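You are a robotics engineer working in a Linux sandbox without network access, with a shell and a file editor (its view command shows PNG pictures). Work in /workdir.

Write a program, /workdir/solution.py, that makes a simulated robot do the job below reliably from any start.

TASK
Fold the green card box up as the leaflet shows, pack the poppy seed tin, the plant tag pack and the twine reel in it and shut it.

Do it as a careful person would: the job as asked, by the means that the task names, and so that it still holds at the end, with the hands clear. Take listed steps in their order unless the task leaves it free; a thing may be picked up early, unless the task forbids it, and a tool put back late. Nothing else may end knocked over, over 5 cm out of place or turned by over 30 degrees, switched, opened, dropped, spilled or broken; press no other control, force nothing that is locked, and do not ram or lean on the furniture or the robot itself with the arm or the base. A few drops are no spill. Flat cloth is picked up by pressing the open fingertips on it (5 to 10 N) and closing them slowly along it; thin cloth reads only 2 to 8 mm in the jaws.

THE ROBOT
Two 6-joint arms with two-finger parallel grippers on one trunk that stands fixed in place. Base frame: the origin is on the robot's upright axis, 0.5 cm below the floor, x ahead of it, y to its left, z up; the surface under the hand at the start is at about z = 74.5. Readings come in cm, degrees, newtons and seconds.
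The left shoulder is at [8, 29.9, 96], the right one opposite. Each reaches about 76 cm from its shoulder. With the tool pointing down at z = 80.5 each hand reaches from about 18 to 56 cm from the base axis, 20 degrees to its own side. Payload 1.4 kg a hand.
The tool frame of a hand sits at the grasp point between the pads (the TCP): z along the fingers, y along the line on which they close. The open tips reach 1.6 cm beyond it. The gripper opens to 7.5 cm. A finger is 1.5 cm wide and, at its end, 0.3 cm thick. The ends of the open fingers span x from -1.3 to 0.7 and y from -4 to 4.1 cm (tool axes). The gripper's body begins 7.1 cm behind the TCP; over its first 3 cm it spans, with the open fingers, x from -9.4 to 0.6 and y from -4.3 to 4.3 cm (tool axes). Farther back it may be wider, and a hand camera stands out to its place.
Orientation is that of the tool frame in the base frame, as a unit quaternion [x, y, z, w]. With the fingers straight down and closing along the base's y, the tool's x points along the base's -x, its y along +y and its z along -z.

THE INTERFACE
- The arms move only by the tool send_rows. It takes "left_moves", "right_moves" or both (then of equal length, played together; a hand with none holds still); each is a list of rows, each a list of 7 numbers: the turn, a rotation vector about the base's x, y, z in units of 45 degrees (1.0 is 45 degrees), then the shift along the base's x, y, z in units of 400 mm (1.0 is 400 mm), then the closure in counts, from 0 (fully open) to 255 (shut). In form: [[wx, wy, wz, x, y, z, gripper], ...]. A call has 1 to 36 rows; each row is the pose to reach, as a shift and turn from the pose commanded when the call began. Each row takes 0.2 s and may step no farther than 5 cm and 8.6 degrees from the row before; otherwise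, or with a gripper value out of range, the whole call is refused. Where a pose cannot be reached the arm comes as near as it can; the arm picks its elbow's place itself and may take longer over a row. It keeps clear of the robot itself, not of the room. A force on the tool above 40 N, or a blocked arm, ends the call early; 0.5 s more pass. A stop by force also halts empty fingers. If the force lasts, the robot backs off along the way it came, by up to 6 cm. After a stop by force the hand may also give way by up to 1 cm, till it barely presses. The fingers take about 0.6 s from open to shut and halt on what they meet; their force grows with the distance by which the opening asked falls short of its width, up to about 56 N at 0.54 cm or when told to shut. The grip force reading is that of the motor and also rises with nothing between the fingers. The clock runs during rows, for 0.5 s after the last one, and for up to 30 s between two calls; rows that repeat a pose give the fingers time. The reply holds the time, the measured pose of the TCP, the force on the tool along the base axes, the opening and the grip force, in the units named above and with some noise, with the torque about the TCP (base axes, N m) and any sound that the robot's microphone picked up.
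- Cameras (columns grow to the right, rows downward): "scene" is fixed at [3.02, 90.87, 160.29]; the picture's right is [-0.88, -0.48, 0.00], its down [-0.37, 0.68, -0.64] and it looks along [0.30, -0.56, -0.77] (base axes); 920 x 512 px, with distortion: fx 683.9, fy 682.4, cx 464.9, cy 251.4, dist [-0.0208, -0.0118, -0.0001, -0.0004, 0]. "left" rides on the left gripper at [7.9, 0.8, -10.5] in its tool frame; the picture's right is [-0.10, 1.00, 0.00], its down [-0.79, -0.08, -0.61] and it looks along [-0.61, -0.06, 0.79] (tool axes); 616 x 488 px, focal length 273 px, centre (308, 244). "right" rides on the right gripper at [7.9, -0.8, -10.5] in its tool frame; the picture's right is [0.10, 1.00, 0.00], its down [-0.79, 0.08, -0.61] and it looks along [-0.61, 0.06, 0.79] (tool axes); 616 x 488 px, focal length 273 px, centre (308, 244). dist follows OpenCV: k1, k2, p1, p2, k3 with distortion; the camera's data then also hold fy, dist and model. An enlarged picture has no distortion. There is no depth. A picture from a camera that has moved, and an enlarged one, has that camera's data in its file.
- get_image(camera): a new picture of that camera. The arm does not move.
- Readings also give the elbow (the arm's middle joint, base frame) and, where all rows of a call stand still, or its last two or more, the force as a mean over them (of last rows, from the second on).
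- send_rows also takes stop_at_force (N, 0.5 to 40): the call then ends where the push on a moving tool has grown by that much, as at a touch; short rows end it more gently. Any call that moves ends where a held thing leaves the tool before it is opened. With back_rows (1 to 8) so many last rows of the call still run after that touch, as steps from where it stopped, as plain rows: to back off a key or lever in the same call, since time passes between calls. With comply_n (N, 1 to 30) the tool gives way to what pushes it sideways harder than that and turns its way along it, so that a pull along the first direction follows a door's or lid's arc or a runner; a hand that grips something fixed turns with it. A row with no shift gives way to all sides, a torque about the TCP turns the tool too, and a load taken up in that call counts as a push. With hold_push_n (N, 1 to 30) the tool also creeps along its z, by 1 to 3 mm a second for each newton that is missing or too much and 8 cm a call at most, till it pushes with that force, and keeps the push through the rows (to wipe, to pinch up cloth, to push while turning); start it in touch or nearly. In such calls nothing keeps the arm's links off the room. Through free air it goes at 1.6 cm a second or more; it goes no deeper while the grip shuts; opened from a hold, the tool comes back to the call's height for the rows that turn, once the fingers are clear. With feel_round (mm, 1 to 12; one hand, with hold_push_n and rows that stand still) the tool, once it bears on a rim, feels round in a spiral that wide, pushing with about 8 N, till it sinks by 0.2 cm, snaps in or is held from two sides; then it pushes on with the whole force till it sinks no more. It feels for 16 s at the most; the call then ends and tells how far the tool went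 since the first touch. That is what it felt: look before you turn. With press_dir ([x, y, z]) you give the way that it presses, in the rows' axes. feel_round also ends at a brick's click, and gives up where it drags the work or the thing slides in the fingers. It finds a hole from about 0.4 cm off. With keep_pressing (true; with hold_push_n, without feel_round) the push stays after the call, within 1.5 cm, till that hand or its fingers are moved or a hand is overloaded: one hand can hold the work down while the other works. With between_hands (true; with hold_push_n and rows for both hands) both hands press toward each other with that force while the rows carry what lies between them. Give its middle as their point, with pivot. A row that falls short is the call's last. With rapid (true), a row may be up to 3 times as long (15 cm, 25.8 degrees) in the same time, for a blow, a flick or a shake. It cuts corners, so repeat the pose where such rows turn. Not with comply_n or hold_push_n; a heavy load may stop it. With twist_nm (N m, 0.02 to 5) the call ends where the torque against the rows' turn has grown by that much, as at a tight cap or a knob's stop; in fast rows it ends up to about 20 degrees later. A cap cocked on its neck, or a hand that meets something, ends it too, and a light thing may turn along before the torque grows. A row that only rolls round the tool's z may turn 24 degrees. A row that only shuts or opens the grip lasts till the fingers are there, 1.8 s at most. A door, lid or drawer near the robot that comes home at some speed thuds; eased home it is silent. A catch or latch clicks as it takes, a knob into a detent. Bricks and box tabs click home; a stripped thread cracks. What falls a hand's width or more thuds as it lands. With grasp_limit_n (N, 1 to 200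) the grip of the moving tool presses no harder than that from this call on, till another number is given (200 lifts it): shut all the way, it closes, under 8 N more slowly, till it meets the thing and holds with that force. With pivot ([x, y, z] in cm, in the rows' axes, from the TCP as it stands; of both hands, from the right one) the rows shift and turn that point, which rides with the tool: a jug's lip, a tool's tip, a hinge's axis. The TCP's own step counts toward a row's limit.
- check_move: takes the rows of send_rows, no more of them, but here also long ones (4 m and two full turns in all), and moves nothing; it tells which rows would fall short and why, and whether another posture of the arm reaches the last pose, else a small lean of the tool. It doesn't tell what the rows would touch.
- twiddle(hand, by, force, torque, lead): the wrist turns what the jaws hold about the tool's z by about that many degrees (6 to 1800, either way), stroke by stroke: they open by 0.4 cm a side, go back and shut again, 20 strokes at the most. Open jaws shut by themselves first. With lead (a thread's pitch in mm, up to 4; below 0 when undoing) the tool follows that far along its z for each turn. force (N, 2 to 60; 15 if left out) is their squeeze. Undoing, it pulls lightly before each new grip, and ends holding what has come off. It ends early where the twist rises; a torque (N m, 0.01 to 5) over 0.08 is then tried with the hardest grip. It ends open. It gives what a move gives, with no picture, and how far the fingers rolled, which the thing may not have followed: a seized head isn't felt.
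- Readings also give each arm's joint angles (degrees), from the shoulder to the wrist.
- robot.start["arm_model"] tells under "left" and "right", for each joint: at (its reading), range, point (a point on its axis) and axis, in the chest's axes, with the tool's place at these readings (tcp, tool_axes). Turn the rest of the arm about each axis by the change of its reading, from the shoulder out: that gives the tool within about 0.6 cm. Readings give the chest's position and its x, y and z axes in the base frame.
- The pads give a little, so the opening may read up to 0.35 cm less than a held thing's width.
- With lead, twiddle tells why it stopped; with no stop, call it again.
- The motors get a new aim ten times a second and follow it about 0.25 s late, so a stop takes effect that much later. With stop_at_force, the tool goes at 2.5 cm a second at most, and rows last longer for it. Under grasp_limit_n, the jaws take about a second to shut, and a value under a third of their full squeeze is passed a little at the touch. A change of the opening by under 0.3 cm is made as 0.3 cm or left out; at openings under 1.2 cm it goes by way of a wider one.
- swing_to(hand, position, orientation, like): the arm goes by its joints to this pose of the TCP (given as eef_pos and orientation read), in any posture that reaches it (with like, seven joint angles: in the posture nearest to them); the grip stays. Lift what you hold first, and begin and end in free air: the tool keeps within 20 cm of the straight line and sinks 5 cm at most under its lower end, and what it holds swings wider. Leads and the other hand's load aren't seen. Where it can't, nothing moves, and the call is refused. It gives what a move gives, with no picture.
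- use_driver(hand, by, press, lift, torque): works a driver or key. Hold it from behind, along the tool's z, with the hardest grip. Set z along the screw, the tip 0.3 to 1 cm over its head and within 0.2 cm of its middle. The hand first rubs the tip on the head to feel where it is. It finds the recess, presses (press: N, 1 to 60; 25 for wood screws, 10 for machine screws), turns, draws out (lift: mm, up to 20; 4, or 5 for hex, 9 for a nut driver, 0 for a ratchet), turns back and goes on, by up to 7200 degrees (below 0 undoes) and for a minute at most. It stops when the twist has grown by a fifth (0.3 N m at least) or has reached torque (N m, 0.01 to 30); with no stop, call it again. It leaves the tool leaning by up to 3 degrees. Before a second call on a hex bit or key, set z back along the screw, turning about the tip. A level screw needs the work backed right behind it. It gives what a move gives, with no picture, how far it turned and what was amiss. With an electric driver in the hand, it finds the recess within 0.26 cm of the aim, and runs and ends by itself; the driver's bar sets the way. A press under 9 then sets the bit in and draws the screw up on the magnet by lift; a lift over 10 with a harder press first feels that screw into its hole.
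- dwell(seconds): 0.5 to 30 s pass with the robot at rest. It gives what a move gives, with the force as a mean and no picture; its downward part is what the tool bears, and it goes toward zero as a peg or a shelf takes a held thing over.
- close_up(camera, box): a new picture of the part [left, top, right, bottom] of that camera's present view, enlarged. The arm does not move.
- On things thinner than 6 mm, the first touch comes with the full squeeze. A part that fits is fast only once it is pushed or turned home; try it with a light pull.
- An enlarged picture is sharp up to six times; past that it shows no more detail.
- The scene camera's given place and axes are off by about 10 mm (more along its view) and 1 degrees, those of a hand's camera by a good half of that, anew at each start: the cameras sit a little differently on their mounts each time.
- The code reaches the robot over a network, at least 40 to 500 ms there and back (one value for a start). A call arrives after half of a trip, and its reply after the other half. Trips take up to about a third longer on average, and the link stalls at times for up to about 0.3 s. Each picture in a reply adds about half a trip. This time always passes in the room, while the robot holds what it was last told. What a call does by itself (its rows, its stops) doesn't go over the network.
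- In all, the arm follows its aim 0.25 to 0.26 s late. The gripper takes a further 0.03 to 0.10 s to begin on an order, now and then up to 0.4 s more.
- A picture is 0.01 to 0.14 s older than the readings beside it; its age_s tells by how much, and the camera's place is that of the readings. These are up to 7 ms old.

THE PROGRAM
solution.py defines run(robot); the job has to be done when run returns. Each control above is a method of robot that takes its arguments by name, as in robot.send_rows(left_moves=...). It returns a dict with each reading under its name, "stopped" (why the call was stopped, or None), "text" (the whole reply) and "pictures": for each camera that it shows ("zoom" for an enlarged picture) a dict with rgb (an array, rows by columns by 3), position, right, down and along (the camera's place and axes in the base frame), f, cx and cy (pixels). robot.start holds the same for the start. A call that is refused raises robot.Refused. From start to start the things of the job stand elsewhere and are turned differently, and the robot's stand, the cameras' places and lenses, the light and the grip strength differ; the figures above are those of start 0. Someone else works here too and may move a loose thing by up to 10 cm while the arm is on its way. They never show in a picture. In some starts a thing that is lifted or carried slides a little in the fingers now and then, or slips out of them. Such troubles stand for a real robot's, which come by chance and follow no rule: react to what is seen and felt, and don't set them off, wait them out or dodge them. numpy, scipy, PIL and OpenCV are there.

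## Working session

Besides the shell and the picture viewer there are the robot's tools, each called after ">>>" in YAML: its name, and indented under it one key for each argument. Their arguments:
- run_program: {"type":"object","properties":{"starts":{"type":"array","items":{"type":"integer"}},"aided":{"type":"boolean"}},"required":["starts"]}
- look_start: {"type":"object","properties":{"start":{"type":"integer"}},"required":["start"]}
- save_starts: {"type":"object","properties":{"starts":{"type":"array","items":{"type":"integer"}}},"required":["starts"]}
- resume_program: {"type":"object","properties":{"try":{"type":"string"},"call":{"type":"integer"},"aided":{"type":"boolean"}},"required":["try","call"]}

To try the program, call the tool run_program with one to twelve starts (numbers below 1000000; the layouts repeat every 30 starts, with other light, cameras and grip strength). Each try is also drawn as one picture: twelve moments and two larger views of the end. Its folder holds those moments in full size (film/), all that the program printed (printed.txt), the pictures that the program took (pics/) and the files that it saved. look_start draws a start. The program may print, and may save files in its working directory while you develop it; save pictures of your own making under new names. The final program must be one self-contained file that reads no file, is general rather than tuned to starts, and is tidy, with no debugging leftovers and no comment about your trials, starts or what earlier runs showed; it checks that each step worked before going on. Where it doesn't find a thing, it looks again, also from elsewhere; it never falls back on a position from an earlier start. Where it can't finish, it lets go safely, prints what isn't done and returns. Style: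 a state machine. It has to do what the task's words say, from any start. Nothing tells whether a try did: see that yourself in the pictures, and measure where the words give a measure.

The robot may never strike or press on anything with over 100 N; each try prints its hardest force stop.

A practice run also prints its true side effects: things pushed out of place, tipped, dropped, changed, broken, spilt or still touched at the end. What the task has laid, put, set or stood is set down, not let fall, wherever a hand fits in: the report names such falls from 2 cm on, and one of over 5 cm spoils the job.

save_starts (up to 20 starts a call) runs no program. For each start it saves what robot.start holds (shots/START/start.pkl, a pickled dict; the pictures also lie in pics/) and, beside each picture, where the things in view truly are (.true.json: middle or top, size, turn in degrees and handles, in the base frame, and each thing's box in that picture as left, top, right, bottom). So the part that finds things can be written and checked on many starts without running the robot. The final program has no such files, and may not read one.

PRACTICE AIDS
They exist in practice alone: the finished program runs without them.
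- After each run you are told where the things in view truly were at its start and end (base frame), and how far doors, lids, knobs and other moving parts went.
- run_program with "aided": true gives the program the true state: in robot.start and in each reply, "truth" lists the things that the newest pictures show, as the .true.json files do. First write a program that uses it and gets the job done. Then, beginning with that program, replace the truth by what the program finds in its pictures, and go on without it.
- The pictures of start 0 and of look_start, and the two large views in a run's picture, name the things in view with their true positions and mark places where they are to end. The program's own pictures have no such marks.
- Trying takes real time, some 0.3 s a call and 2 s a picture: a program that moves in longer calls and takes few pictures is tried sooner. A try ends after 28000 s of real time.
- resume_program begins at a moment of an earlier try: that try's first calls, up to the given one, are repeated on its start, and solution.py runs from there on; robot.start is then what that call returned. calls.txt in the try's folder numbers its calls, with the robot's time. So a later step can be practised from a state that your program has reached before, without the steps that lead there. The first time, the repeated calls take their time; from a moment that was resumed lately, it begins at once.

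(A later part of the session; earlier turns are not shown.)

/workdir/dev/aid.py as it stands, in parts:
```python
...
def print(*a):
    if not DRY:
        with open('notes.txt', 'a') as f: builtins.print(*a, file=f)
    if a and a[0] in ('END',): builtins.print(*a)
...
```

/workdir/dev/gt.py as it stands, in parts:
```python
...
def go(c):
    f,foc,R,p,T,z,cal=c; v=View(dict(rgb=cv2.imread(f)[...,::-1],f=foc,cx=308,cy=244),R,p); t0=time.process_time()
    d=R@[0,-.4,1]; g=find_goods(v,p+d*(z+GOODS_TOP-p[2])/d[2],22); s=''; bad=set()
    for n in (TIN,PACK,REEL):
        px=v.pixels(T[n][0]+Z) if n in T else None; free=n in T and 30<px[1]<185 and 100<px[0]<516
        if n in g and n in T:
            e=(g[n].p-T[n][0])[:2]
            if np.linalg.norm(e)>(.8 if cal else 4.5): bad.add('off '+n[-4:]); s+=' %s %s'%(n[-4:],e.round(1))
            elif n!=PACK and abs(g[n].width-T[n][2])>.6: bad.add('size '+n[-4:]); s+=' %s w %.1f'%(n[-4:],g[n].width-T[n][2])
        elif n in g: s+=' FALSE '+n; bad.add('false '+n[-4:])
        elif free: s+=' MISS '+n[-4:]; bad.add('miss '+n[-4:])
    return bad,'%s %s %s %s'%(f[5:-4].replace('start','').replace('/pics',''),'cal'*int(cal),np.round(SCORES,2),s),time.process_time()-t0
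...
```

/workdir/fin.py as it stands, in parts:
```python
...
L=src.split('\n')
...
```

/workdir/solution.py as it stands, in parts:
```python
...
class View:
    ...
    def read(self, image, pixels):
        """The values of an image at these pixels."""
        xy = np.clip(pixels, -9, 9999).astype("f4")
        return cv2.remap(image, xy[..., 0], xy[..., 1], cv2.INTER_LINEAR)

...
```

```bash
cd /workdir; cp solution.py /tmp/final_a.py; sed -i 's|/d\[2\],22)|/d[2],20)|' dev/gt.py; OMP_NUM_THREADS=1 Q=1 python3 dev/gt.py '09[5-7]' shots; sed -n 1,420p solution.py
```

```text
436 {'miss pack': 68, 'off pack': 24, 'off reel': 39, 'miss reel': 3, 'off  tin': 10, 'miss  tin': 1, 'size reel': 1} 0.34639947558486256 0.4117213399999997
"""Fold the green card box up as its leaflet shows, pack the three goods in it and shut it.

The hands' cameras keep a hinged model of the box up to date, and all ways are planned on that model.
The class Job, at the end, holds the states. Lengths are in cm, angles in degrees, forces in newtons.
"""
import collections
import contextlib
import copy
import math
import re

import cv2
import numpy as np
from scipy import ndimage
from scipy.optimize import least_squares
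from scipy.spatial import cKDTree
from scipy.spatial.transform import Rotation as Rot

X, Y, Z = np.eye(3)


def rotv(v):
    """The matrix of a rotation vector."""
    return cv2.Rodrigues(np.asarray(v, float))[0]


def rot(axis, deg):
    """The matrix of a turn about an axis."""
    return rotv(np.asarray(axis, float) * math.radians(deg))


def logr(R):
    """The rotation vector of a matrix."""
    return Rot.from_matrix(R).as_rotvec()


def heading(deg):
    """The level unit vector at an azimuth."""
    return np.array([math.cos(math.radians(deg)), math.sin(math.radians(deg)), 0.0])


def azimuth(v):
    return math.degrees(math.atan2(v[1], v[0]))


def tool(yaw, lean=0.0, toward=0.0):
    """Fingers down with the camera side toward azimuth yaw, the wrist then leaning toward an azimuth."""
    return rot(heading(toward + 90), lean) @ rot(Z, yaw) @ np.diag([1.0, -1.0, -1.0])


def inside(poly, pts):
    """Which points lie inside a polygon."""
    a = np.asarray(poly)[None]
    b, p = np.roll(a, -1, 1), pts[:, None]
    spans = (a[..., 1] > p[..., 1]) != (b[..., 1] > p[..., 1])
    x = a[..., 0] + (p[..., 1] - a[..., 1]) * (b[..., 0] - a[..., 0]) / (b[..., 1] - a[..., 1] + 1e-12)
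    return (spans & (p[..., 0] < x)).sum(1) % 2 == 1


# ---------------------------------------------------------------- the arms' geometry

SIDE = {"left": 1.0, "right": -1.0}
LOW = np.array([-148.0, -88, 2, -88, 2, -118])
HIGH = np.array([173.0, 118, 175, 88, 178, 118])
COLLAR, UPPER_ARM, WRIST = 2.0, 26.4, 7.4
FOREARM, HAND = np.array([24.5, 0, 6.0]), np.array([16.63, 0, -4.4])
STRAIGHT = np.array([0, 0, 90, 0, 90, 0])
FLANGE = rot(Y, 90)


def shoulder(hand):
    return np.array([6.0, 30 * SIDE[hand], 96])


def joints_of(reading, hand):
    """The six joint angles of an arm; the readings hold a seventh that never moves."""
    return np.delete(np.array(reading[hand + "_joint angles"], float), 2)


def fk(hand, q, full=False):
    """The tool's place and axes at these joint angles; if full, also a point and the axis of every joint."""
    side, a, root = SIDE[hand], q - STRAIGHT, shoulder(hand)
    R = rot(Z, -side * a[0])
    points, across = [root, root + R[:, 0] * COLLAR], R[:, 1]
    for angle, link in zip(a[1:4], (UPPER_ARM * Z, FOREARM, WRIST * X)):
        R = R @ rot(Y, angle)
        points.append(points[-1] + R @ link)
    upright = side * R[:, 2]
    R = R @ rot(Z, side * a[4]) @ rot(X, -side * a[5])
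    pose = points[-1] + R @ HAND, R @ FLANGE
    if full:
        return (*pose, np.array(points + points[-1:]), np.array([-side * Z, across, across, across, upright, -side * R[:, 0]]))
    return pose


def ik(hand, p, T):
    """Joint angles for a tool pose (None beyond reach) and the least margin to a joint's limit, in degrees."""
    side, forearm = SIDE[hand], np.linalg.norm(FOREARM)
    wrist = p - T @ FLANGE.T @ HAND - shoulder(hand)
    R = rot(Z, -azimuth(wrist)) @ T @ FLANGE.T
    pitch = (math.atan2(-R[2, 0], R[0, 0]) + math.pi / 2) % (2 * math.pi) - math.pi / 2
    swivel, roll = math.asin(np.clip(R[1, 0], -1, 1)), math.atan2(-R[1, 2], R[1, 1])
    out, up = math.hypot(*wrist[:2]) - COLLAR - WRIST * math.cos(pitch), wrist[2] + WRIST * math.sin(pitch)
    cosine = (out ** 2 + up ** 2 - UPPER_ARM ** 2 - forearm ** 2) / (2 * UPPER_ARM * forearm)
    if abs(cosine) >= 1:
        return None, -10 - 3 * abs(math.hypot(out, up) - UPPER_ARM - forearm)
    bend = math.acos(cosine)
    lift = math.atan2(out, up) - math.atan2(forearm * math.sin(bend), UPPER_ARM + forearm * cosine)
    elbow = bend - math.atan2(FOREARM[0], FOREARM[2])
    q = np.r_[-side * azimuth(wrist), np.degrees([lift, elbow, pitch - lift - elbow, side * swivel, -side * roll])] + STRAIGHT
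    return q, min(np.min(q - LOW), np.min(HIGH - q), 0.3 * (math.degrees(bend) - 8))


def homeward(hand, p):
    """The heading from p to the hand's shoulder."""
    return azimuth(shoulder(hand) - p)


# ---------------------------------------------------------------- the box
# Its frame: u from the front wall toward the lid, v to the left, z up. "+" marks a left panel and "-" a right one;
# "fear" and "bear" are the front and back ears, "tuck" is the lid's flap.

HALF = 0.15  # half the card's thickness


def mirror(poly):
    """An outline's image on the other side of the blank."""
    return [(u, -v) for u, v in poly][::-1]


def both(half):
    """A whole outline from its left half."""
    return half + mirror(half)


SIDE_WALL = [(6.32, 9.66), (6.32, 14.39), (-6.32, 14.39), (-6.32, 9.66)]
FRONT_EAR = [(-6.32, 10.01), (-6.32, 14.19), (-10.25, 14.19), (-12.23, 13.17), (-12.23, 10.01)]
BACK_EAR = [(11.7, 10.01), (11.7, 13.22), (9.7, 14.2), (6.32, 14.2), (6.32, 10.01)]
INNER_WALL = both([(-12.04, 9.35), (-16.41, 9.07), (-16.41, 7.04), (-16.71, 6.89), (-16.71, 3.74), (-16.41, 3.57)])
WING = [(22.97, 9.24), (21.44, 13.17), (16.25, 13.17), (14.83, 12.49), (13.57, 11.71), (12.65, 10.87), (12.14, 10.01),
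        (11.96, 9.24)]
# name: parent, a point of the crease, its axis, outline (counter-clockwise, in the flat blank)
PANELS = {
    "base": (None, None, None, both([(6.66, 9.66), (-6.66, 9.66)])),
    "side+": ("base", (0, 9.66), (1, 0), SIDE_WALL),
    "side-": ("base", (0, -9.66), (-1, 0), mirror(SIDE_WALL)),
    "fear+": ("side+", (-6.32, 0), (0, 1), FRONT_EAR),
    "fear-": ("side-", (-6.32, 0), (0, 1), mirror(FRONT_EAR)),
    "bear+": ("side+", (6.32, 0), (0, -1), BACK_EAR),
    "bear-": ("side-", (6.32, 0), (0, -1), mirror(BACK_EAR)),
    "front": ("base", (-6.66, 0), (0, 1), both([(-6.66, 9.8), (-11.36, 9.8)])),
    "top": ("front", (-11.36, 0), (0, 1), both([(-11.36, 9.38), (-12.04, 9.35)])),
    "inner": ("top", (-12.04, 0), (0, 1), INNER_WALL),
    "back": ("base", (6.66, 0), (0, -1), both([(11.37, 9.66), (6.66, 9.66)])),
    "lid": ("back", (11.37, 0), (0, -1), both([(23.71, 9.24), (11.37, 9.24)])),
    "wing+": ("lid", (0, 9.24), (1, 0), WING),
    "wing-": ("lid", (0, -9.24), (-1, 0), mirror(WING)),
    "tuck": ("lid", (23.71, 0), (0, -1), both([(27.53, 7.61), (23.71, 8.75)])),
}
NAMES = list(PANELS)


def chain(name):
    """The creases between a panel and the base."""
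    return [name] + chain(PANELS[name][0]) if PANELS[name][0] else []


HANGS_ON = np.array([[crease in chain(name) for crease in NAMES] for name in NAMES])


class Box:
    """Pose of the base panel and the angle of every crease."""

    def __init__(self, R, p, angles=None):
        self.R, self.p = R, p
        self.angles = dict(angles or dict.fromkeys(PANELS, 0.0))

    def but(self, angles, keep="base"):
        """The box with some creases at other angles while one panel keeps its place."""
        shape = Box(np.eye(3), np.zeros(3), {**self.angles, **angles})
        (R0, p0), (R1, p1) = self.frame(keep), shape.frame(keep)
        return Box(R0 @ R1.T, p0 - R0 @ R1.T @ p1, shape.angles)

    def moved(self, shift=0.0, turn=0.0):
        return Box(rot(Z, turn) @ self.R, self.p + shift, self.angles)

    def at(self, u, v, z=0.0):
        """A point of the box's frame in the robot's."""
        return self.p + self.R @ [u, v, z]

    def frame(self, name):
        """Turn and shift that take a point of the flat blank to where this panel has it."""
        parent, point, axis, _ = PANELS[name]
        if parent is None:
            return self.R, self.p
        R, p = self.frame(parent)
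        turn, c = rot([*axis, 0], self.angles[name]), np.array([*point, 0.0])
        return R @ turn, p + R @ (c - turn @ c)

    def on(self, name, u, v, z=0.0):
        """Where a panel has this point of the flat blank."""
        R, p = self.frame(name)
        return p + R @ [u, v, z]

    def surface(self, name):
        """Points all over a panel."""
        poly, (R, p) = np.array(PANELS[name][3]), self.frame(name)
        steps = [np.linspace(low + 0.01, high - 0.01, 2 + int(3 * (high - low))) for low, high in zip(poly.min(0), poly.max(0))]
        grid = np.stack(np.meshgrid(*steps), -1).reshape(-1, 2)
        return p + grid[inside(poly, grid)] @ R[:, :2].T

    def creases(self):
        """Axis and a point of every panel's crease."""
        rows = [(self.frame(name)[0] @ [*axis, 0], self.on(name, *point)) if point else (Z, self.p)
                for name, (_, point, axis, _) in PANELS.items()]
        return map(np.array, zip(*rows))


# ---------------------------------------------------------------- seeing the box

HELD, FREE, UNKNOWN = (0.2, 0.2, 0.01, 1), (2, 2, 0.01, 5), (3, 3, 1, 10)  # how far the box may be off: x, y, z, turn


class View:
    """A picture with its camera's axes R (right, down, along) and place p."""

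    def __init__(self, pic, R=None, p=None):
        self.rgb, self.f, self.centre = pic["rgb"], pic["f"], np.array([pic["cx"], pic["cy"]]) - 0.5
        self.R = np.array([pic["right"], pic["down"], pic["along"]], float).T if R is None else R
        self.p = np.array(pic["position"], float) if p is None else p
        if "dist" in pic:
            lens, plain = (np.array([[self.f, 0, self.centre[0]], [0, fy, self.centre[1]], [0, 0, 1]])
                           for fy in (pic["fy"], self.f))
            self.rgb = cv2.undistort(np.ascontiguousarray(self.rgb), lens, np.array(pic["dist"], float), None, plain)
        red, green, _ = cv2.split(cv2.GaussianBlur(self.rgb.astype("f4"), (0, 0), 0.8))
        card = (green - red > 0.07 * (green + red + 20)) & (green > 50)
        if card.sum() > 2000:  # take out the camera's colour cast
            red = red * np.median((0.68 * green[card] - 3.2) / (red[card] + 1e-3))
        self.excess, self.light = green - red, green + red + 20

    def pixels(self, points):
        d = (points - self.p) @ self.R
        return d[..., :2] / np.maximum(d[..., 2:], 0.1) * self.f + self.centre

    def read(self, image, pixels):
        """The values of an image at these pixels."""
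        xy = np.clip(pixels, -9, 9999).astype("f4")
        return cv2.remap(image, xy[..., 0], xy[..., 1], cv2.INTER_LINEAR)

    def shows(self, pixels, border=4):
        return ((pixels > border) & (pixels < np.array(self.rgb.shape[1::-1]) - 1 - border)).all(-1)

    def nudged(self, change):
        """The same picture from a camera turned about a point 14 cm ahead (degrees) and shifted."""
        view = copy.copy(self)
        view.R = rotv(np.radians(change[:3])) @ self.R
        view.p = self.p + 14 * (self.R[:, 2] - view.R[:, 2]) + change[3:]
        return view


def outline_samples():
    """Points along every panel's outline: panel, place, outward normal, and the crease there (-1 at a cut, -2 at a slit)."""
    rows = []
    for i, name in enumerate(NAMES):
        poly = np.array(PANELS[name][3])
        for a, b in zip(poly, np.roll(poly, -1, 0)):
            length = np.linalg.norm(b - a)
            normal, count = np.array([b[1] - a[1], a[0] - b[0]]) / length, int(length / 0.4)
            for t in (np.arange(count) + 0.5) / max(count, 1):
                p, crease = a + (b - a) * t, -1
                for j, other in enumerate(NAMES):
                    near, far = inside(PANELS[other][3], p + np.outer([0.05, 0.5], normal))
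                    if near and (PANELS[name][0] == other or PANELS[other][0] == name):
                        crease = max(i, j)
                    elif (near or far) and crease == -1:
                        crease = -2
                rows.append((i, [*p, 0], [*normal, 0], crease))
    return [np.array(column) for column in zip(*rows)]


EDGE_PANEL, EDGE_POINT, EDGE_NORMAL, EDGE_CREASE = outline_samples()


def visible_edges(box, view):
    """The outline points at which this view should show green card ending: their numbers, places, pixels and normals."""
    Rs, ps = map(np.array, zip(*[box.frame(name) for name in NAMES]))
    eyes = np.einsum("ki,kij->kj", view.p - ps, Rs)
    R, eye = Rs[EDGE_PANEL], eyes[EDGE_PANEL] - EDGE_POINT
    points = ps[EDGE_PANEL] + np.einsum("nij,nj->ni", R, EDGE_POINT + HALF * np.sign(eye[:, 2:]) * Z)
    normals = np.einsum("nij,nj->ni", R, EDGE_NORMAL)
    folds = np.array([box.angles[name] for name in NAMES] + [max(box.angles.values()), 180])[EDGE_CREASE]
    pixels = view.pixels(points)
    seen = (folds > 45) & ((EDGE_CREASE < 0)
                           | (eye[:, 2] < 0)) & view.shows(pixels) & (np.abs(eye[:, 2]) > 0.08 * np.linalg.norm(eye, axis=1))
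    for k, name in enumerate(NAMES):
        local = (points - ps[k]) @ Rs[k]
        behind = np.flatnonzero(seen & (local[:, 2] * np.sign(eyes[k, 2]) < -0.05) & (EDGE_PANEL != k))
        local = local[behind]
        seen[behind] &= ~inside(PANELS[name][3], (local + (eyes[k] - local) * local[:, 2:] / (local[:, 2:] - eyes[k, 2]))[:, :2])
    points, pixels, normals = points[seen], pixels[seen], normals[seen]
    along = view.pixels(points + 0.01 * np.cross(R[seen, :, 2], normals)) - pixels
    out = along[:, ::-1] * [1, -1] / (np.linalg.norm(along, axis=1)[:, None] + 1e-9)
    out *= np.sign(((view.pixels(points + 0.01 * normals) - pixels) * out).sum(1))[:, None]
    return np.flatnonzero(seen), points, pixels, out


def face_ends(view, pixels, out, reach):
    """How far out from each pixel the green ends or changes its shade; infinite where it doesn't within reach."""
    steps = np.arange(-reach - 2.5, reach + 2.51, 0.5)
    line = pixels[:, None] + out[:, None] * steps[:, None]
    excess, light = view.read(view.excess, line), view.read(view.light, line)

    def peaks(slope, least):
        return (slope[:, 1:-1] >= np.maximum(slope[:, :-2], slope[:, 2:])) & (slope[:, 1:-1] > least)
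    green, before, after, steps = excess > 0.08 * light, excess[:, 1:-9], excess[:, 8:-2], steps[5:-5]
    ends = peaks(excess[:, 2:-6] - excess[:, 6:-2], 3) & (after < 0.65 * before)
    shades = peaks(np.abs(light[:, 2:-6] - light[:, 6:-2]), 0.12 * light[:, 5:-5]) & green[:, 9:-1]
    cost = np.minimum(np.where(ends, np.clip(after / (np.abs(before) + 1), 0, 1), np.inf), np.where(shades, 0.4, np.inf))
    cost = np.where(green[:, 1:-9] & view.shows(line[:, 5:-5]), cost + np.abs(steps) / reach, np.inf)
    return np.where(np.isfinite(cost).any(1), steps[cost.argmin(1)], np.inf)


def face_map(box, view):
    """For every second pixel of a view, the number of the panel that it should show, or -1."""
    shape = view.light[::2, ::2].shape
    faces, nearest = np.full(shape, -1), np.full(shape, np.inf)
    for k, name in enumerate(NAMES):
        R, p = box.frame(name)
        p = p + R[:, 2] * math.copysign(HALF, (view.p - p) @ R[:, 2])
        corners = view.pixels(p + np.array(PANELS[name][3]) @ R[:, :2].T)
        rows, columns = np.nonzero(cv2.fillPoly(np.zeros(shape, "u1"), [np.round(corners * 4).astype("i4")], 1, shift=3))
        rays = np.c_[(np.c_[columns, rows] * 2 - view.centre) / view.f, np.ones(len(rows))] @ view.R.T
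        depth = np.abs((p - view.p) @ R[:, 2] / (rays @ R[:, 2] + 1e-9))
        nearer = depth < nearest[rows, columns]
        faces[rows[nearer], columns[nearer]], nearest[rows[nearer], columns[nearer]] = k, depth[nearer]
    return faces


def mismatch(box, views):
    """How many pixels speak against this box: green beside it, no green on it, or uneven shade within a panel."""
    total = 0.0
    for view in views:
        faces, light = face_map(box, view), view.light[::2, ::2]
        green = view.excess[::2, ::2] > 0.08 * light
        total += (green & (faces < 0)).sum() + (~green & (faces >= 0) & (light > 90)).sum()
        for k in np.unique(faces[green & (faces >= 0)]):
            shade = np.log(light[green & (faces == k)])
            total += np.minimum(((shade - np.median(shade)) / 0.5) ** 2, 0.8).sum()
    return total


def fit_box(views, box, pose=(2, 2, 0.01, 5), creases=None, camera=(0.3, 0.15), reaches=(24, 16, 10, 6, 4, 3, 3)):
    """Fit the model's outline to the views. pose, creases and camera say how far each may be off (cm, degrees).

    Returns the box, the views with corrected cameras, and how many outline points fit and were looked for."""
    spread = np.r_[pose, [(creases or {}).get(name, 0.01) for name in NAMES], np.tile(np.repeat(camera, 3), len(views))]
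    x, first = np.zeros(len(spread)), 4 + len(NAMES)

    def state():
        angles = {name: box.angles[name] + d for name, d in zip(NAMES, x[4:first])}
        return Box(rot(Z, x[3]) @ box.R, box.p + x[:3], angles), [v.nudged(c) for v, c in zip(views, x[first:].reshape(-1, 6))]
    for reach in reaches:
        now, cameras = state()
        axes, pivots = now.creases()
        rows, errors = [np.zeros((0, len(x)))], [np.zeros(0)]
        for k, view in enumerate(cameras):
            index, points, pixels, out = visible_edges(now, view)
            if len(index) == 0:
                continue
            d = (points - view.p) @ view.R
            pull = np.c_[out, -(out * d[:, :2]).sum(1) / d[:, 2]] * view.f / d[:, 2:] @ view.R.T
            J = np.zeros((len(index), len(x)))
            J[:, :3], J[:, 3] = pull, np.radians(np.cross(points - now.p, pull)[:, 2])
            levers = (np.cross(points[:, None] - pivots, pull[:, None]) * axes).sum(2)
            J[:, 4:first] = np.radians(levers) * HANGS_ON[EDGE_PANEL[index]]
            J[:, first + 6 * k:first + 6 * k + 6] = -np.c_[np.radians(np.cross(points - view.p - 14 * view.R[:, 2], pull)), pull]
            rows.append(J)
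            errors.append(face_ends(view, pixels, out, reach))
        error = np.concatenate(errors)
        J, e, step = np.vstack(rows)[np.isfinite(error)], error[np.isfinite(error)], np.zeros(len(x))
        for width in reach * np.array([1, 0.6, 0.4, 0.4]):
            weight = 1 / (1 + ((e - J @ step) / width) ** 2) ** 2 / (reach / 2) ** 2
            step = np.linalg.solve((J.T * weight) @ J + np.diag(spread ** -2.0), (J.T * weight) @ e - x / spread ** 2)
        x = x + step
    return (*state(), (np.abs(error) < 1.6).sum(), len(error))


def search_box(views, box):
    """The shift and turn on the table at which the box's silhouette covers most green."""
    cell, corner = 0.5, np.array([-15.0, -50.0])
    grid = np.stack(np.meshgrid(np.arange(240), np.arange(300)), -1) * cell + corner
    maps = []
    for view in views:
        evidence = np.where(view.excess > 0.1 * view.light, 1.0, -1.0 * (view.light > 160)).astype("f4")
        maps.append(view.read(evidence, view.pixels(np.dstack([grid, np.full(grid.shape[:2], box.p[2])]))))
    best = -np.inf, box
    for turn in range(-180, 180, 10):
        trial, score = box.moved(turn=turn), 0
        for view, evidence in zip(views, maps):
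            shape = np.zeros((141, 141), "f4")
            for name in NAMES:
                rays = np.array([trial.on(name, *c) for c in PANELS[name][3]]) - view.p
                flat = (view.p + rays * (box.p[2] - view.p[2]) / np.minimum(rays[:, 2:], -1) - box.p)[:, :2]
                cv2.fillPoly(shape, [np.round(flat / cell + 70).astype("i4")], 1)
            score = score + cv2.matchTemplate(evidence, 1.5 * shape - 0.5 * cv2.dilate(shape, np.ones((9, 9))), cv2.TM_CCORR)
        _, top, _, place = cv2.minMaxLoc(score)
        if top > best[0]:
            best = top, trial.moved(np.r_[corner + (np.array(place) + 70) * cell - box.p[:2], 0])
    return best[1]


def locate_box(views, box, pose, camera, shapes):
    """The box as the views show it, and the share of its outline that fits.

    shapes are other crease angles to start from; the creases named in them may stand anywhere.
    Other creases at just 0 or 90 degrees are taken to be unbent or locked."""
    loose = [name for name in NAMES if any(name in shape for shape in shapes)]
    creases = {name: 20 if name in loose else 3 if box.angles[name] % 90 else 0.01 for name in NAMES}

    def fit(start, reaches=(24, 16, 10, 6, 4, 3, 3)):
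```

```bash
cd /workdir; GOODS=old/dev_ctx13/goods.py OMP_NUM_THREADS=1 Q=1 python3 dev/gt.py '09[5-7]' shots; OMP_NUM_THREADS=1 python3 dev/gt.py '097' | grep -i "MISS pack\|^[0-9]* {" | cut -c1-110 | head -40
```

```text
436 {'miss pack': 70, 'off  tin': 11, 'off reel': 38, 'off pack': 26, 'miss reel': 3, 'miss  tin': 1, 'size reel': 2} 0.21615507406422016 0.2583210099999995
097_34/016_right  [1.13 1.2  2.09]  MISS pack
097_34/082_right cal [1.13 1.04 2.23]  MISS pack
097_34/645_right cal [1.13 0.67 1.97]  MISS pack
097_34/646_right cal [1.13 0.   2.09]  MISS pack
097_34/688_right cal [1.13 1.04 1.77]  MISS pack
097_34/689_right cal [1.13 1.08 1.85]  MISS pack
097_44/017_right  [1.12 0.95 2.05]  MISS pack
097_44/083_right cal [1.12 1.06 1.76]  MISS pack
097_51/017_right  [1.16 1.1  2.24]  MISS pack
097_51/025_right  [1.17 1.09 1.33]  MISS pack
097_51/028_right  [1.15 1.07 1.25]  MISS pack
097_51/059_right  [1.16 1.09 2.29]  MISS pack
097_51/060_right  [1.15 1.13 2.26]  MISS pack
097_51/067_right  [1.17 0.98 1.23]  MISS pack
097_51/070_right  [1.15 1.09 1.25]  MISS pack
097_51/101_right  [1.15 1.1  2.26]  MISS pack
097_51/102_right  [1.16 1.1  2.27]  MISS pack
097_51/109_right  [1.17 1.16 1.33]  MISS pack
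097_51/112_right  [1.15 1.03 1.18]  MISS pack
097_51/142_right  [1.15 1.09 2.22]  MISS pack
097_51/143_right  [1.15 1.09 2.24]  MISS pack
097_51/149_right  [1.17 1.12 1.33]  MISS pack
097_51/153_right  [1.15 1.1  1.24]  MISS pack
097_51/182_right  [1.15 1.1  2.27]  MISS pack
097_51/183_right  [1.15 1.06 2.18]  MISS pack
097_51/190_right  [1.17 1.16 1.27]  MISS pack
097_51/193_right  [1.15 1.11 1.23]  MISS pack
097_51/222_right  [1.15 1.09 2.25]  MISS pack
097_51/223_right  [1.15 1.08 2.28]  MISS pack
097_51/229_right  [1.17 1.05 1.32]  MISS pack
097_51/233_right  [1.14 1.12 1.27]  MISS pack
097_51/261_right  [1.15 1.12 2.25]  MISS pack
097_51/262_right  [1.15 1.07 2.23]  MISS pack
097_51/268_right  [1.17 1.08 1.27]  MISS pack
097_51/272_right  [1.15 1.12 1.28]  MISS pack
097_53/081_right cal [1.13 0.87 1.92]  MISS pack
097_53/082_right cal [1.13 1.08 2.27]  MISS pack
097_53/737_right cal [1.13 0.   2.27]  MISS pack
185 {'miss pack': 38, 'off pack': 8, 'off  tin': 3, 'off reel': 5} 0.3523496321891892 0.3912835699999988
```

```bash
cd /workdir; sed -n '420,475p' solution.py; echo ......; python3 - <<'E'
# show only statements that were wrapped over several lines, from the goods section on
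import ast
src=open('solution.py').read(); L=src.split('\n')
import io,tokenize
start=None
for t in tokenize.generate_tokens(io.StringIO(src).readline):
    if t.type==tokenize.NEWLINE:
        if t.start[0]>start>475 and '"""' not in L[start-1]: print(start,*[l for l in L[start-1:t.start[0]]],sep='\n')
        start=None
    elif start is None and t.type not in(tokenize.NL,tokenize.COMMENT,tokenize.INDENT,tokenize.DEDENT): start=t.start[0]
E
```

```text
    def fit(start, reaches=(24, 16, 10, 6, 4, 3, 3)):
        found, cameras, fitting, sought = fit_box(views, start, pose, creases, camera, reaches)
        return mismatch(found, cameras) - fitting + 0.4 * sought, found, cameras, fitting / max(sought, 100)

    def best(*fits):
        return min(fits, key=lambda one: one[0])
    result = best(*[fit(box.but(shape)) for shape in ({}, *shapes)])
    if result[3] < 0.65:
        pose = np.maximum(pose, FREE)
        elsewhere = best(*[fit(search_box(views, box.but(shape))) for shape in ({}, *shapes)])
        if elsewhere[0] < result[0] - 200:
            result = elsewhere
    for name in loose:
        trials = [result[1].but({name: angle}) for angle in range(2, 150, 6)]
        result = best(result, fit(min(trials, key=lambda trial: mismatch(trial, result[2])), (6, 4, 3, 3)))
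    result[1].angles.update({name: box.angles[name] for name in NAMES if creases[name] < 1})
    return result[1], result[3]


def finger_tips(views):
    """Pixels of the two open fingertips, which stay dark in all pictures of a hand's camera."""
    bright = np.max([cv2.GaussianBlur(view.rgb.max(2).astype("f4"), (0, 0), 0.6) for view in views], 0)
    tips = []
    for left in (207, 355):
        part = cv2.resize(bright[180:260, left:left + 50], None, fx=8, fy=8, interpolation=cv2.INTER_CUBIC)
        labels, _ = ndimage.label(part < (np.percentile(part[480:], 15) + np.median(part[:200])) / 2)
        ys, xs = np.nonzero(labels == np.bincount(labels[-8:].ravel(), minlength=2)[1:].argmax() + 1)
        tips.append([left + (xs[ys < ys.min() + 20].mean() + 0.5) / 8, 180 + (np.sort(ys)[10] + 0.5) / 8])
    return np.array(tips)


# ---------------------------------------------------------------- seeing the goods

TIN, PACK, REEL = "poppy seed tin", "plant tag pack", "twine reel"
GOODS_TOP = 2.05  # above the middle of the card that lies on the table
Thing = collections.namedtuple("Thing", "p width across")  # across: the heading of the pack's width; None for a round thing
RING = np.exp(2j * np.pi * np.arange(60) / 60)  # places in a top view are complex numbers
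DISC = np.array([complex(x, y) / 12 for x in range(-12, 13) for y in range(-12, 13) if math.hypot(x, y) <= 12])


def sample(image, places):
    """The values of a top view at these places."""
    return cv2.remap(image, places.real.astype("f4"), places.imag.astype("f4"), cv2.INTER_LINEAR)


def red_discs(top):
    """Middle and radius of the round reddish patches in a top view, which has a pixel to the millimetre."""
    red, green, blue = cv2.split(top)
    discs = []
    for purity, least in ((1, 0.15), (0.3, 0.15), (0.6, 0.08), (0, 0.25)):
        patches = ndimage.binary_fill_holes(red - green - purity * np.abs(green - blue) > least * (red + green + 40))
        depth = cv2.distanceTransform(patches.astype("u1"), cv2.DIST_L2, cv2.DIST_MASK_PRECISE)
        labels, _ = ndimage.label(depth > 1.5)
        for k, (rows, columns) in enumerate(ndimage.find_objects(labels), 1):
            patch = depth[rows, columns] * (labels[rows, columns] == k)
            _, radius, _, at = cv2.minMaxLoc(patch)
......
477
            if radius > 3.2 and (patch > 0).sum() < 5.5 * (radius - 1) ** 2 and all(abs(at - other) > r or r < radius / 2
                                                                                    for other, r in discs):
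497
    rim = np.minimum(np.abs(sample(shade, middle + (radius + 1) * RING) - sample(shade, middle + (radius - 1) * RING)) / 0.15,
                     1).mean(1)
585
HAND_HULL = np.vstack([np.mgrid[-9.4:0.7:1.25, -4.3:4.4:1.07, -7.1:-7].reshape(3, -1).T,  # the gripper's body and its camera
                       np.mgrid[6.4:10.9:1.1, -2.2:2.3:1.1, -13.6:-9.1:1.1].reshape(3, -1).T]) - TIP
623
                self.bot.last = self.bot.call("swing_to", hand=self.name,
                                              like=[*map(float, self.bot.last[self.name + "_joint angles"])], **pose)
715
        return {arm.name + "_moves": [[*map(float, logr(R @ arm.cmd[1].T) * 4 / math.pi), *map(float, (p - arm.cmd[0]) / 40),
                                       float(np.clip(grip, 0, 255))] for p, R, grip in (step[arm] for step in steps)]
                for arm in steps[0]}
723
            short = {arm: [int(n) for rows in re.findall(arm.name + r" hand would fall short: row ([\d, ]*\d)", text)
                           for n in rows.split(",")] for arm in steps[0]}
735
        goals = [{arm: arm.command(*rows[min(i, len(rows) - 1)]) for arm, rows in plans.items()}
                 for i in range(max(map(len, plans.values())) + rest)]
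740
                change = {arm: (goal[arm][0] - p, logr(goal[arm][1] @ R.T), goal[arm][2] - grip)
                          for arm, (p, R, grip) in last.items()}
742
                n = math.ceil(max(max(1, np.linalg.norm(dp) / 4.3, math.degrees(np.linalg.norm(dr)) / 8.2)
                                  for dp, dr, _ in change.values()) - 1e-6)
745
                    steps.append({arm: (last[arm][0] + dp * t, rotv(dr * t) @ last[arm][1], last[arm][2] + dg * t)
                                  for arm, (dp, dr, dg) in change.items()})
755
                    goals, options = [{arm: step.get(arm, arm.cmd) for arm in self.arms}
                                      for step in steps[min(int(row[1]), len(steps) - 1):]], {}
771
CALIBRATION_POSES = [((2, 7, 9), (180, 40, 90)), ((-3, 2, 8), (130, 15, 150)), ((4, -2, 9), (215, 12, 215)),
                     ((0, 12, 8), (180, 0, 90))]
859
        ways = [dict(p=self.above(p, height) + heading(home) * max(0, lean - 20) / 2,
                     R=rot(heading(home + 90), min(lean, 20)) @ R) for lean in range(0, 37, 2)]
865
        return [dict(self.over(arm, *arm.target()), force=NO_FORCE),
                dict(self.over(arm, way["p"], way["R"]), gap=way.get("gap", 0), swing=True), way]
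921
        arm.move(*self.travel(arm, dict(way, p=p + 1.2 * Z)), dict(way, n=2), dict(force=-force * Z, n=2),
                 dict(force=self.box.R @ [*brace, -force]))
936
            places = [self.box.p + shift * t + rot(Z, turn * (t - 0.5)) @ [-5.5, 11 * arm.side * (len(arms) - 1), 0.3]
                      for t in steps]
941
        self.bot.play({arm: arm.plan([*self.travel(arm, dict(first, p=first["p"] + 2 * Z)), dict(p=first["p"] - deeper, n=6)])
                       for arm, (first, *_) in strokes.items()})
948
        self.bot.play({arm: arm.plan([dict(p=arm.tip()[0], force=NO_FORCE, n=2), dict(p=arm.tip()[0] + 3 * Z, n=3)])
                       for arm in arms})
966
            ways = [way(0, -0.55, 1.5, [0, 0, 0], 1), way(0, -0.55, -HALF, [0, 0, 0], 3), way(0, -0.55, -HALF, [0, 0, -4], 2),
                    way(0, 0.3, -HALF, [*inward * push, -3], 5), way(0, 0.3, -HALF, [*inward * push, 0], 4)]
968
            return ways + [way(th, 0.3, -HALF, [*inward * push, lift * min(1, th / 12)], 2)
                           for th in np.arange(4, angle + 1, 4.0)]
1019
        arm.move(*self.travel(arm, dict(p=self.box.at(-1, 15.6 * sd, 1.8), R=ways[0]["R"], gap=0)),
                 dict(p=self.box.at(-1, 15.6 * sd, 0.6), n=3))
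1023
            first = self.sweep(arm, panel, lambda th: (-1, sd * (14.39 - depth * math.cos(math.radians(50 - th)))),
                               np.linspace(self.box.angles[panel], 65, 12), (180, 40, 90), 4)
1026
            arm.move(dict(p=self.box.at(-1, 15.3 * sd, 0), force=-2 * Z, n=2),
                     dict(p=self.box.at(-1, (14.5 - 0.65 * depth) * sd, 0), force=push - Z, n=4))
1044
            return np.interp(th, [0, 45], [180, 222]), np.interp(th, [30, 75, 105], [12, 20, 10]), np.interp(th,
                                                                                                             [0, 70], [90, 155])
1050
        self.fold_ear(arm, panel,
                      self.sweep(arm, panel, (10.0, arm.side * 12.0), np.linspace(-20, 152, 18), (180, 6, 90), 0.7), 8, 86)
1069
        first, *more = [dict(p=w["p"] - 4.2 * w["R"][:, 2], R=w["R"], gap=gap)
                        for w in via] or [dict(p=way["p"] + 4 * Z, R=way["R"], gap=gap)]
1086
        ways = self.carried(panel, (-4.2, 11.2 * arm.side), T,
                            [flat.but({"front": th}, "front") for th in np.linspace(0, 52, 12)], force=-4 * Z)
1115
                ways.append(dict(p=self.above(pad - T[:, 1] * finger * gap / 2, 1.3 if turn < 90 else 0.3), R=T, gap=gap,
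                                 force=force, n=1 + (turn > 180), axes=box.frame("inner")[0]))
1121
            behind = [dict(ways[0], p=self.box.at(u + 3.75, spot[1], z), gap=7.5, force=NO_FORCE)
                      for u, z in ((-12, 3.2), (-8, 3.4), (-6.8, 3.6), (-6.9, 4.4))]
1149
        arm.move(dict(p=self.above(arm.target()[0], 7)), dict(p=self.above(p, 7), R=T, gap=0), dict(p=p + 1.5 * Z),
                 dict(p=p, n=2))
1162
            boxes = [flat.but({"back": np.interp(t, (0, 1), angles)},
                              "back").moved(X * (np.interp(t, (0, 1), places) - x) + Z * 0.4 * (not press)) for t in steps]
1164
            return self.carried(sided("side", arm.side), (2.5, 12.2 * arm.side), self.T(arm, 180, 51, 180), boxes,
                                force=-press * Z)
1203
            return ([way(th, z=-1.0) for th in np.linspace(90, first, 4)]
                    + [way(first + (last - first) * t, t, sink * t) for t in np.linspace(0, 1, 26)]
                    + [way(last + (rest - last) * t, 1, sink * (1 - t)) for t in np.linspace(0, 1, 12)])
1241
                there = Thing(self.box.at(slot[0] + du, slot[1] + dv, GOODS_TOP), thing.width,
                              None if turn is None else azimuth(self.box.R[:, 0]) + turn)
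1264
        plans = [(arm, lean, best(arm, self.goods[name], lean), best(arm, there, lean)) for arm in (self.right, self.left)
                 for lean in range(0, 46, 5)]
1266
        arm, _, take, put = max(plans, key=lambda plan: min(plan[2][0] - 0.4, plan[3][0]) + 0.2 * (plan[2][0] + plan[3][0])
                                - 0.01 * plan[1] + 0.1 * min(0, 5 + plan[0].side * self.goods[name].p[1]))
1340
            out = next((p + way for way in (2 * Z - 2 * T[:, 2], -2 * T[:, 2])
                        if p[2] < self.box.p[2] + 16 and arm.margin(p + way, T) > 2), p)
1353
            axes, force = tool(0), self.box.R @ [np.interp(tuck or 0, [80, 110], [-0.7, 2]), 0,
                                                 -np.interp(back + lid, [160, 167, 172], [0.3, 2, 5])]
1371
        arm.move(dict(p=p + (arm.target()[0] - arm.tip()[0]) * [0.7, 0.7, 0], force=-2 * Z, n=3),
                 dict(force=-13 * Z, n=3), rest=1)
1380
        states = [(b, lid) for b in np.arange(min(back, 89), 90, 5.0)
                  if b + lid < 152] + [(90, th) for th in np.linspace(lid, 62, 2 + int(abs(62 - lid) / 3.5))]
1414
        arm.move(dict(force=NO_FORCE, n=2), dict(p=p + 0.4 * Z), dict(p=p + 0.5 * Z + forward - T[:, 2], n=2),
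                 dict(p=p + Z + 1.5 * forward - 8 * T[:, 2]))
1420
        arm.move(*[self.on_lid(arm, 86, 82 + 4 * t, lean=lean - (lean + 5) * t, gap=gap + (4.4 - gap) * min(1, 2 * t))
                   for t in np.linspace(0, 1, 10)], grasp_limit_n=200)
1422
        self.follow(arm, [self.on_lid(arm, 87, 86 + 3 * t, lean=-5, gap=4.4 + 3.1 * t) for t in np.linspace(0, 1, 6)],
                    2, 6, (0, 0, 1))
1506
            _, (view,), fitting, sought = fit_box([arm.view()], self.box, (0.001,) * 4, None, (3, 2),
                                                  (40, 30, 20, 12, 8, 5, 3, 3, 3))
1719
        done = {"fold up the box": self.folded,
                **{f"pack the {name}": self.folded and name in self.goods and self.leeway(self.goods[name]) > -1
                   for name in SLOTS}, "shut the box": self.folded and self.lid_turn() > 175}
```

```bash
cd /workdir; sed -n '/def on_lid/,$p' dev/ops.py; sed -n '/def hold(/,/def fold_front_ear/p' dev/ops.py
```

```text
    def on_lid(s, arm, back, lid, inset=3.5, lean=0.0, gap=7.5, tuck=None):
        """The far finger on the lid, inset from its front edge; given tuck, the near finger bends the flap to that angle."""
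        box, v = s.box.but({"back": back, "lid": lid, "tuck": tuck or s.box.angles["tuck"]}), 0.5 * arm.side
        axes, far = box.frame("lid")[0], box.on("lid", 23.71 - inset, v, -HALF)
        force = axes[:, 2] * 2.0
        if back + lid <= 90:
            far, force = box.on("lid", 23.71, v) + s.box.R @ [HALF, 0, -0.2 - inset], -s.box.R[:, 0] * back / 70
        elif lid > 60:
            axes, force = tool(0), s.box.R @ [np.interp(tuck or 0, [80, 110], [-0.7, 2]), 0, -np.interp(back + lid, [160, 167, 172], [0.3, 2, 5])]
        if tuck:
            span = s.box.R.T @ (far - box.on("tuck", 27.0, v, -HALF))
            lean, gap = math.degrees(math.atan2(span[2], span[0])), np.linalg.norm(span)
        T = rot(s.box.R[:, 0], np.interp(back + lid, [40, 80], [-15, 0]) * arm.side) @ s.T(arm, 90, lean, 180)
        return dict(p=far - T[:, 1] * arm.side * gap / 2, R=T, gap=gap, box=box, axes=axes, force=force)

    def lid_contact(s, arm):
        """The lid's angle and the far finger's inset, as the place of that finger tells them."""
        p, T = arm.tip()
        u, _, z = s.box.R.T @ (p + T[:, 1] * arm.side * arm.opening() / 2 - s.box.at(6.66, 0, 4.71))
        return math.degrees(math.atan2(-u, z)), float(np.clip(12.34 - math.hypot(u, z), 2.5, 4.5))

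    def hold_front_wall(s, arm):
        """Press on the end of the front wall's top, where the lid's flap passes by."""
        p = s.box.at(-6.4, arm.side * 8.2, 5.1)
        arm.move(*s.travel(arm, dict(p=p + 1.5 * Z, R=s.T(arm, 180, 55, 100), gap=0)), rest=1)
        arm.move(dict(p=p + (arm.target()[0] - arm.tip()[0]) * [0.7, 0.7, 0], force=-2 * Z, n=3), dict(force=-13 * Z, n=3), rest=1)
        s.holder = arm
        s.note("hold", arm)
        if np.linalg.norm(arm.tip()[0] - p) > 1.2:
            raise Trouble("the fingers have slipped off the front wall")

    def bring_lid_over(s, arm):
        """Push the back wall up and the lid three quarters of the way down."""
        back, lid = s.box.angles["back"], max(0, s.box.angles["lid"])
        states = [(b, lid) for b in np.arange(min(back, 89), 90, 5.0) if b + lid < 152] + [(90, th) for th in np.linspace(lid, 62, 2 + int(abs(62 - lid) / 3.5))]

        def way(back, lid, extra):
            lean = np.interp(back + lid, [30, 70], [extra / 2, 0])
            inset = 6.5 * math.tan(math.radians(min(back + lid, 60))) - 7.5 * math.sin(math.radians(lean)) - 0.9
            return s.on_lid(arm, back, lid, np.clip(inset, 0.5, np.interp(back + lid, [45, 85], [2.5, 3.5])), lean)
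        ways = s.within_reach(arm, lambda extra: [way(*state, extra) for state in states])
        arm.move(*s.travel(arm, dict(ways[0], p=ways[0]["p"] + s.box.R[:, 0] * 1.5, force=NO_FORCE)))
        s.note("hook", arm)
        s.follow(arm, ways, 2, 4)
        s.note("up %.0f %.1f" % s.lid_contact(arm), arm)
        if not s.rather(ways[-1]["box"]):
            raise Trouble("the finger has lost the lid")
        s.box = ways[-1]["box"]

    def rather(s, box):
        """Whether the hands' cameras show this box rather than the one last seen."""
        views = [arm.view() for arm in s.bot.arms]
        return mismatch(box, views) < mismatch(s.box, views)

    def tuck_in(s, arm):
        """Bend the flap in between the fingers and lead it down behind the front wall; if it catches, lift it again."""
        near = [s.on_lid(arm, 90, 62, lean=9 * t, gap=7.5 - 1.3 * t) for t in np.linspace(0, 1, 6)]
        bend = [s.on_lid(arm, 90 - 5 * t, 62 + 5 * t, tuck=80 + 40 * t) for t in np.linspace(0, 1, 12)]
        down = [s.on_lid(arm, 85, lid, tuck=120) for lid in np.linspace(70, 81, 9)]
        arm.move(dict(), grasp_limit_n=12)
        s.follow(arm, near + bend, 3, 3)
        s.note("bend", arm)
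        s.follow(arm, down, 2, 3, (0, 0, 1))
        s.note("down", arm)
        if arm.tip()[0][2] - arm.target()[0][2] > 1.2:
            arm.move(*(near + bend + down)[::-1])
            raise Trouble("the flap does not go in behind the front wall")

    def leave_front_wall(s, arm):
        p, T = arm.target()
        s.holder, forward = None, -s.box.R[:, 0]
        arm.move(dict(force=NO_FORCE, n=2), dict(p=p + 0.4 * Z), dict(p=p + 0.5 * Z + forward - T[:, 2], n=2), dict(p=p + Z + 1.5 * forward - 8 * T[:, 2]))
        s.note("off", arm)

    def free_flap(s, arm):
        """Draw the near finger out from between the flap and the wall while the far one keeps the lid down."""
        lean, gap = math.degrees(math.acos(-arm.target()[1][2, 2])), arm.gap
        arm.move(*[s.on_lid(arm, 86, 82 + 4 * t, lean=lean - (lean + 5) * t, gap=gap + (4.4 - gap) * min(1, 2 * t)) for t in np.linspace(0, 1, 10)], grasp_limit_n=200)
        s.note("level", arm)
        s.follow(arm, [s.on_lid(arm, 87, 86 + 3 * t, lean=-5, gap=4.4 + 3.1 * t) for t in np.linspace(0, 1, 6)], 2, 6, (0, 0, 1))
        s.note("open %.0f %.1f" % s.lid_contact(arm), arm)
        if s.lid_contact(arm)[0] < 79:
            raise Trouble("the flap has not stayed behind the front wall")
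        s.box = s.box.but({"back": 87, "lid": 90, "tuck": 88, "bear+": 89, "bear-": 89})

    def press_lid(s, arm):
        """Press the lid home and keep it there while its creases settle."""
        ways = [s.on_lid(arm, 89, th, 3.0, lean=-5) for th in np.linspace(75, 93, 10)]
        if np.linalg.norm(arm.tip()[0] - ways[-1]["p"]) > 4:
            arm.move(*s.travel(arm, dict(ways[0], force=NO_FORCE)), *ways[:7])
        arm.move(*ways[7:], dict(force=-13 * Z, n=4))
        s.bot.wait(10.0)
        s.note("home", arm)
        arm.move(*[dict(w, force=NO_FORCE) for w in ways[::-1]])
        s.note("out", arm)
        s.box = s.box.but({"back": 88, "lid": 93, "tuck": 86})
    def hold(s, arm, u, v, posture, force, brace=(0, 0), gap=0.0, alone=True):
        """Press the base on to the table with the fingertips."""
        s.let_go(arm)
        if alone:
            s.aside(s.other(arm))
        p = s.box.at(u, arm.side * v, HALF + 0.15 + gap / 2 * math.sin(math.radians(posture[1])))
        way, = s.within_reach(arm, lambda extra: [dict(p=p, R=s.T(arm, *posture, extra), gap=gap)])
        arm.move(*s.travel(arm, dict(way, p=p + 1.2 * Z)), dict(way, n=2), dict(force=-force * Z, n=2), dict(force=s.box.R @ [*brace, -force]))
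        s.holder = arm

    def let_go(s, arm):
        """Lift the hand if it is holding the box down."""
        if s.holder is arm:
            s.holder = None
            arm.move(dict(force=NO_FORCE, n=2), dict(p=arm.target()[0] + 2 * Z, n=2))

    def drag(s, arms, place, turn):
        """Slide the flat blank under the fingertips to a place; two hands also turn it."""
        shift, strokes = np.r_[place - s.box.p[:2], 0], {}
        steps = np.linspace(0, 1, 3 + int(np.linalg.norm(shift) + abs(turn) / 5))
        for arm in arms:
            places = [s.box.p + shift * t + rot(Z, turn * (t - 0.5)) @ [-5.5, 11 * arm.side * (len(arms) - 1), 0.3] for t in steps]
            T = tool(180 - 12 * arm.side, 15, 90 * arm.side)
            strokes[arm] = s.within_reach(arm, lambda extra: [dict(p=p, R=s.leaning(arm, extra) @ T) for p in places], 50)
        deeper = (0.3 if s.calibrated else 1.2) * Z
        s.bot.play({arm: arm.plan([*s.travel(arm, dict(first, p=first["p"] + 2 * Z)), dict(p=first["p"] - deeper, n=6)])
                    for arm, (first, *_) in strokes.items()})
        for arm, ways in strokes.items():
            down, stroke = (arm.tip()[0] - ways[0]["p"]) * Z, ways[-1]["p"] - ways[0]["p"]
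            pull = heading(azimuth(stroke)) * min(3.8, 1.8 + 0.35 * np.linalg.norm(stroke))
            strokes[arm] = [dict(w, p=w["p"] + down, force=pull - 5 * Z) for w in ways]
            s.note("drag", arm)
        s.bot.play({arm: arm.plan(ways) for arm, ways in strokes.items()}, rest=1)
        s.bot.play({arm: arm.plan([dict(p=arm.tip()[0], force=NO_FORCE, n=2), dict(p=arm.tip()[0] + 3 * Z, n=3)]) for arm in arms})
        s.box = s.box.moved(shift, turn)

    def prise(s, arm, panel, crease, spot, inward, posture, gap, push, lift, angle):
        """Lift a flat panel by pressing a fingertip against its cut edge and carrying that edge up."""
        spot, inward = np.array(spot), np.array(inward, float)

        def make(extra):
            T, ahead = rot(s.box.R[:, 1], -extra) @ s.T(arm, *posture), s.box.R @ [*inward, 0]
            ends = np.vstack([(FINGER[FINGER[:, 2] == 0] + [0, gap / 2, 0]) * [1, f, 1] for f in (1, -1)]) @ T.T
            ends = ends[ends[:, 2] < ends[:, 2].min() + 0.3]
            lead = ahead * (ends @ ahead).max() + Z * ends[:, 2].min()

            def way(th, along, z, force, n):
                box = s.box.but({crease: th})
                R, p = box.frame(panel)
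                return dict(p=p + R @ [*(spot + inward * along), z] - lead, R=T, gap=gap, force=R @ force, n=n, axes=R)
            ways = [way(0, -0.55, 1.5, [0, 0, 0], 1), way(0, -0.55, -HALF, [0, 0, 0], 3), way(0, -0.55, -HALF, [0, 0, -4], 2),
                    way(0, 0.3, -HALF, [*inward * push, -3], 5), way(0, 0.3, -HALF, [*inward * push, 0], 4)]
            return ways + [way(th, 0.3, -HALF, [*inward * push, lift * min(1, th / 12)], 2) for th in np.arange(4, angle + 1, 4.0)]
        ways = s.within_reach(arm, make)
        arm.move(*s.travel(arm, ways[0]))
        arm.move(*ways[1:3])
        arm.move(ways[3])
        arm.move(ways[4])
        s.note("bite", arm)
        s.follow(arm, ways[5:] + ways[-1:] * 2, 5, 3, (0, 0, 1))
        s.note("prise", arm)
        s.bot.wait(1.0)
        arm.move(dict(p=ways[-1]["p"] - s.box.R @ [*inward * 2.0, 0], force=np.zeros(3), n=3))

    def sweep(s, arm, panel, spot, states, posture, force, gap=0.0):
        """Waypoints at which a fingertip bears on spot while the box goes through these states (crease angles)."""
        states = [st if isinstance(st, dict) else {panel: st} for st in states]

        def make(extra):
            ways = []
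            for state in states:
                box, th = s.box.but(state), state.get(panel)
                T, axes = s.T(arm, *(posture(th) if callable(posture) else posture), extra), box.frame(panel)[0]
                p = touch(box, panel, spot(th) if callable(spot) else spot, T, gap, -np.sign(gap * T[:, 1] @ axes[:, 2]))
                ways.append(dict(p=s.above(p, 0.35), R=T, gap=gap, force=axes[:, 2] * force, axes=axes))
            return ways
        return s.within_reach(arm, make)

    def follow(s, arm, ways, most=5.0, chunk=3, free=(1, 1, 1)):
        """Go through waypoints in short stages, adding up to most newtons where the card holds the fingers back."""
        more = np.zeros(3)
        for i in range(0, len(ways), chunk):
            part = ways[i:i + chunk]
            axes = part[-1]["axes"]
            for _ in range(4):
                arm.move(*[dict(w, force=w["force"] + w["axes"] @ more) for w in part])
                more += 0.7 * arm.shortfall(axes, free)
                more *= min(1.0, most / (np.linalg.norm(more) + 1e-9))
                if (arm.target()[0] - arm.tip()[0]) @ axes[:, 2] < 0.6 or np.linalg.norm(more) > most - 0.01:
                    break
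                part = [dict(part[-1], n=1)]
            if (arm.target()[0] - arm.tip()[0]) @ axes[:, 2] > 2.5:
                s.note("stuck", arm)
                raise Trouble("the card does not give way")

    def prise_side(s, arm):
        """Lift a side's edge so far that a finger fits under it."""
        panel = sided("side", arm.side)
        s.prise(arm, panel, panel, (-1.5, 14.39 * arm.side), (0, -arm.side), (180, 12, 90), 4.0, 11, 4.5, 40)
        s.look(arm)

    def fold_side(s, arm):
        """Get a finger under a side and fold it so far over that it springs back to upright."""
        panel, sd = sided("side", arm.side), arm.side
        ways = s.sweep(arm, panel, (-1, 12.7 * sd), np.linspace(20, 142, 19), (180, 40, 90), 3.5)
        arm.move(*s.travel(arm, dict(p=s.box.at(-1, 15.6 * sd, 1.8), R=ways[0]["R"], gap=0)), dict(p=s.box.at(-1, 15.6 * sd, 0.6), n=3))
        if s.box.angles[panel] < 30:
            depth = min(1.2, 6.2 * math.sin(math.radians(s.box.angles[panel])) - 0.45)
            first = s.sweep(arm, panel, lambda th: (-1, sd * (14.39 - depth * math.cos(math.radians(50 - th)))), np.linspace(s.box.angles[panel], 65, 12), (180, 40, 90), 4)
            push = -s.box.R[:, 1] * sd * 4
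            arm.move(dict(p=s.box.at(-1, 15.3 * sd, 0), force=-2 * Z, n=2), dict(p=s.box.at(-1, (14.5 - 0.65 * depth) * sd, 0), force=push - Z, n=4))
            s.note("under", arm)
            s.follow(arm, [dict(w, force=w["force"] - w["axes"][:, 1] * sd * 3, n=2) for w in first], 5, 2, (0, 0, 1))
            s.note("first", arm)
        arm.move(dict(ways[0], n=4, force=NO_FORCE))
        s.follow(arm, ways[1:10])
        s.follow(arm, [dict(w, force=w["axes"] @ [0, 0, 6]) for w in ways[10:] + ways[-1:] * 5], 3, 2, (0, 0, 1))
        s.note("over", arm)
        s.bot.wait(4.0)
        arm.move(*[dict(w, force=NO_FORCE) for w in ways[:4:-2]])
        s.box = s.box.but({panel: 82})
        s.look(arm)

    def fold_front_ear(s, arm):
```

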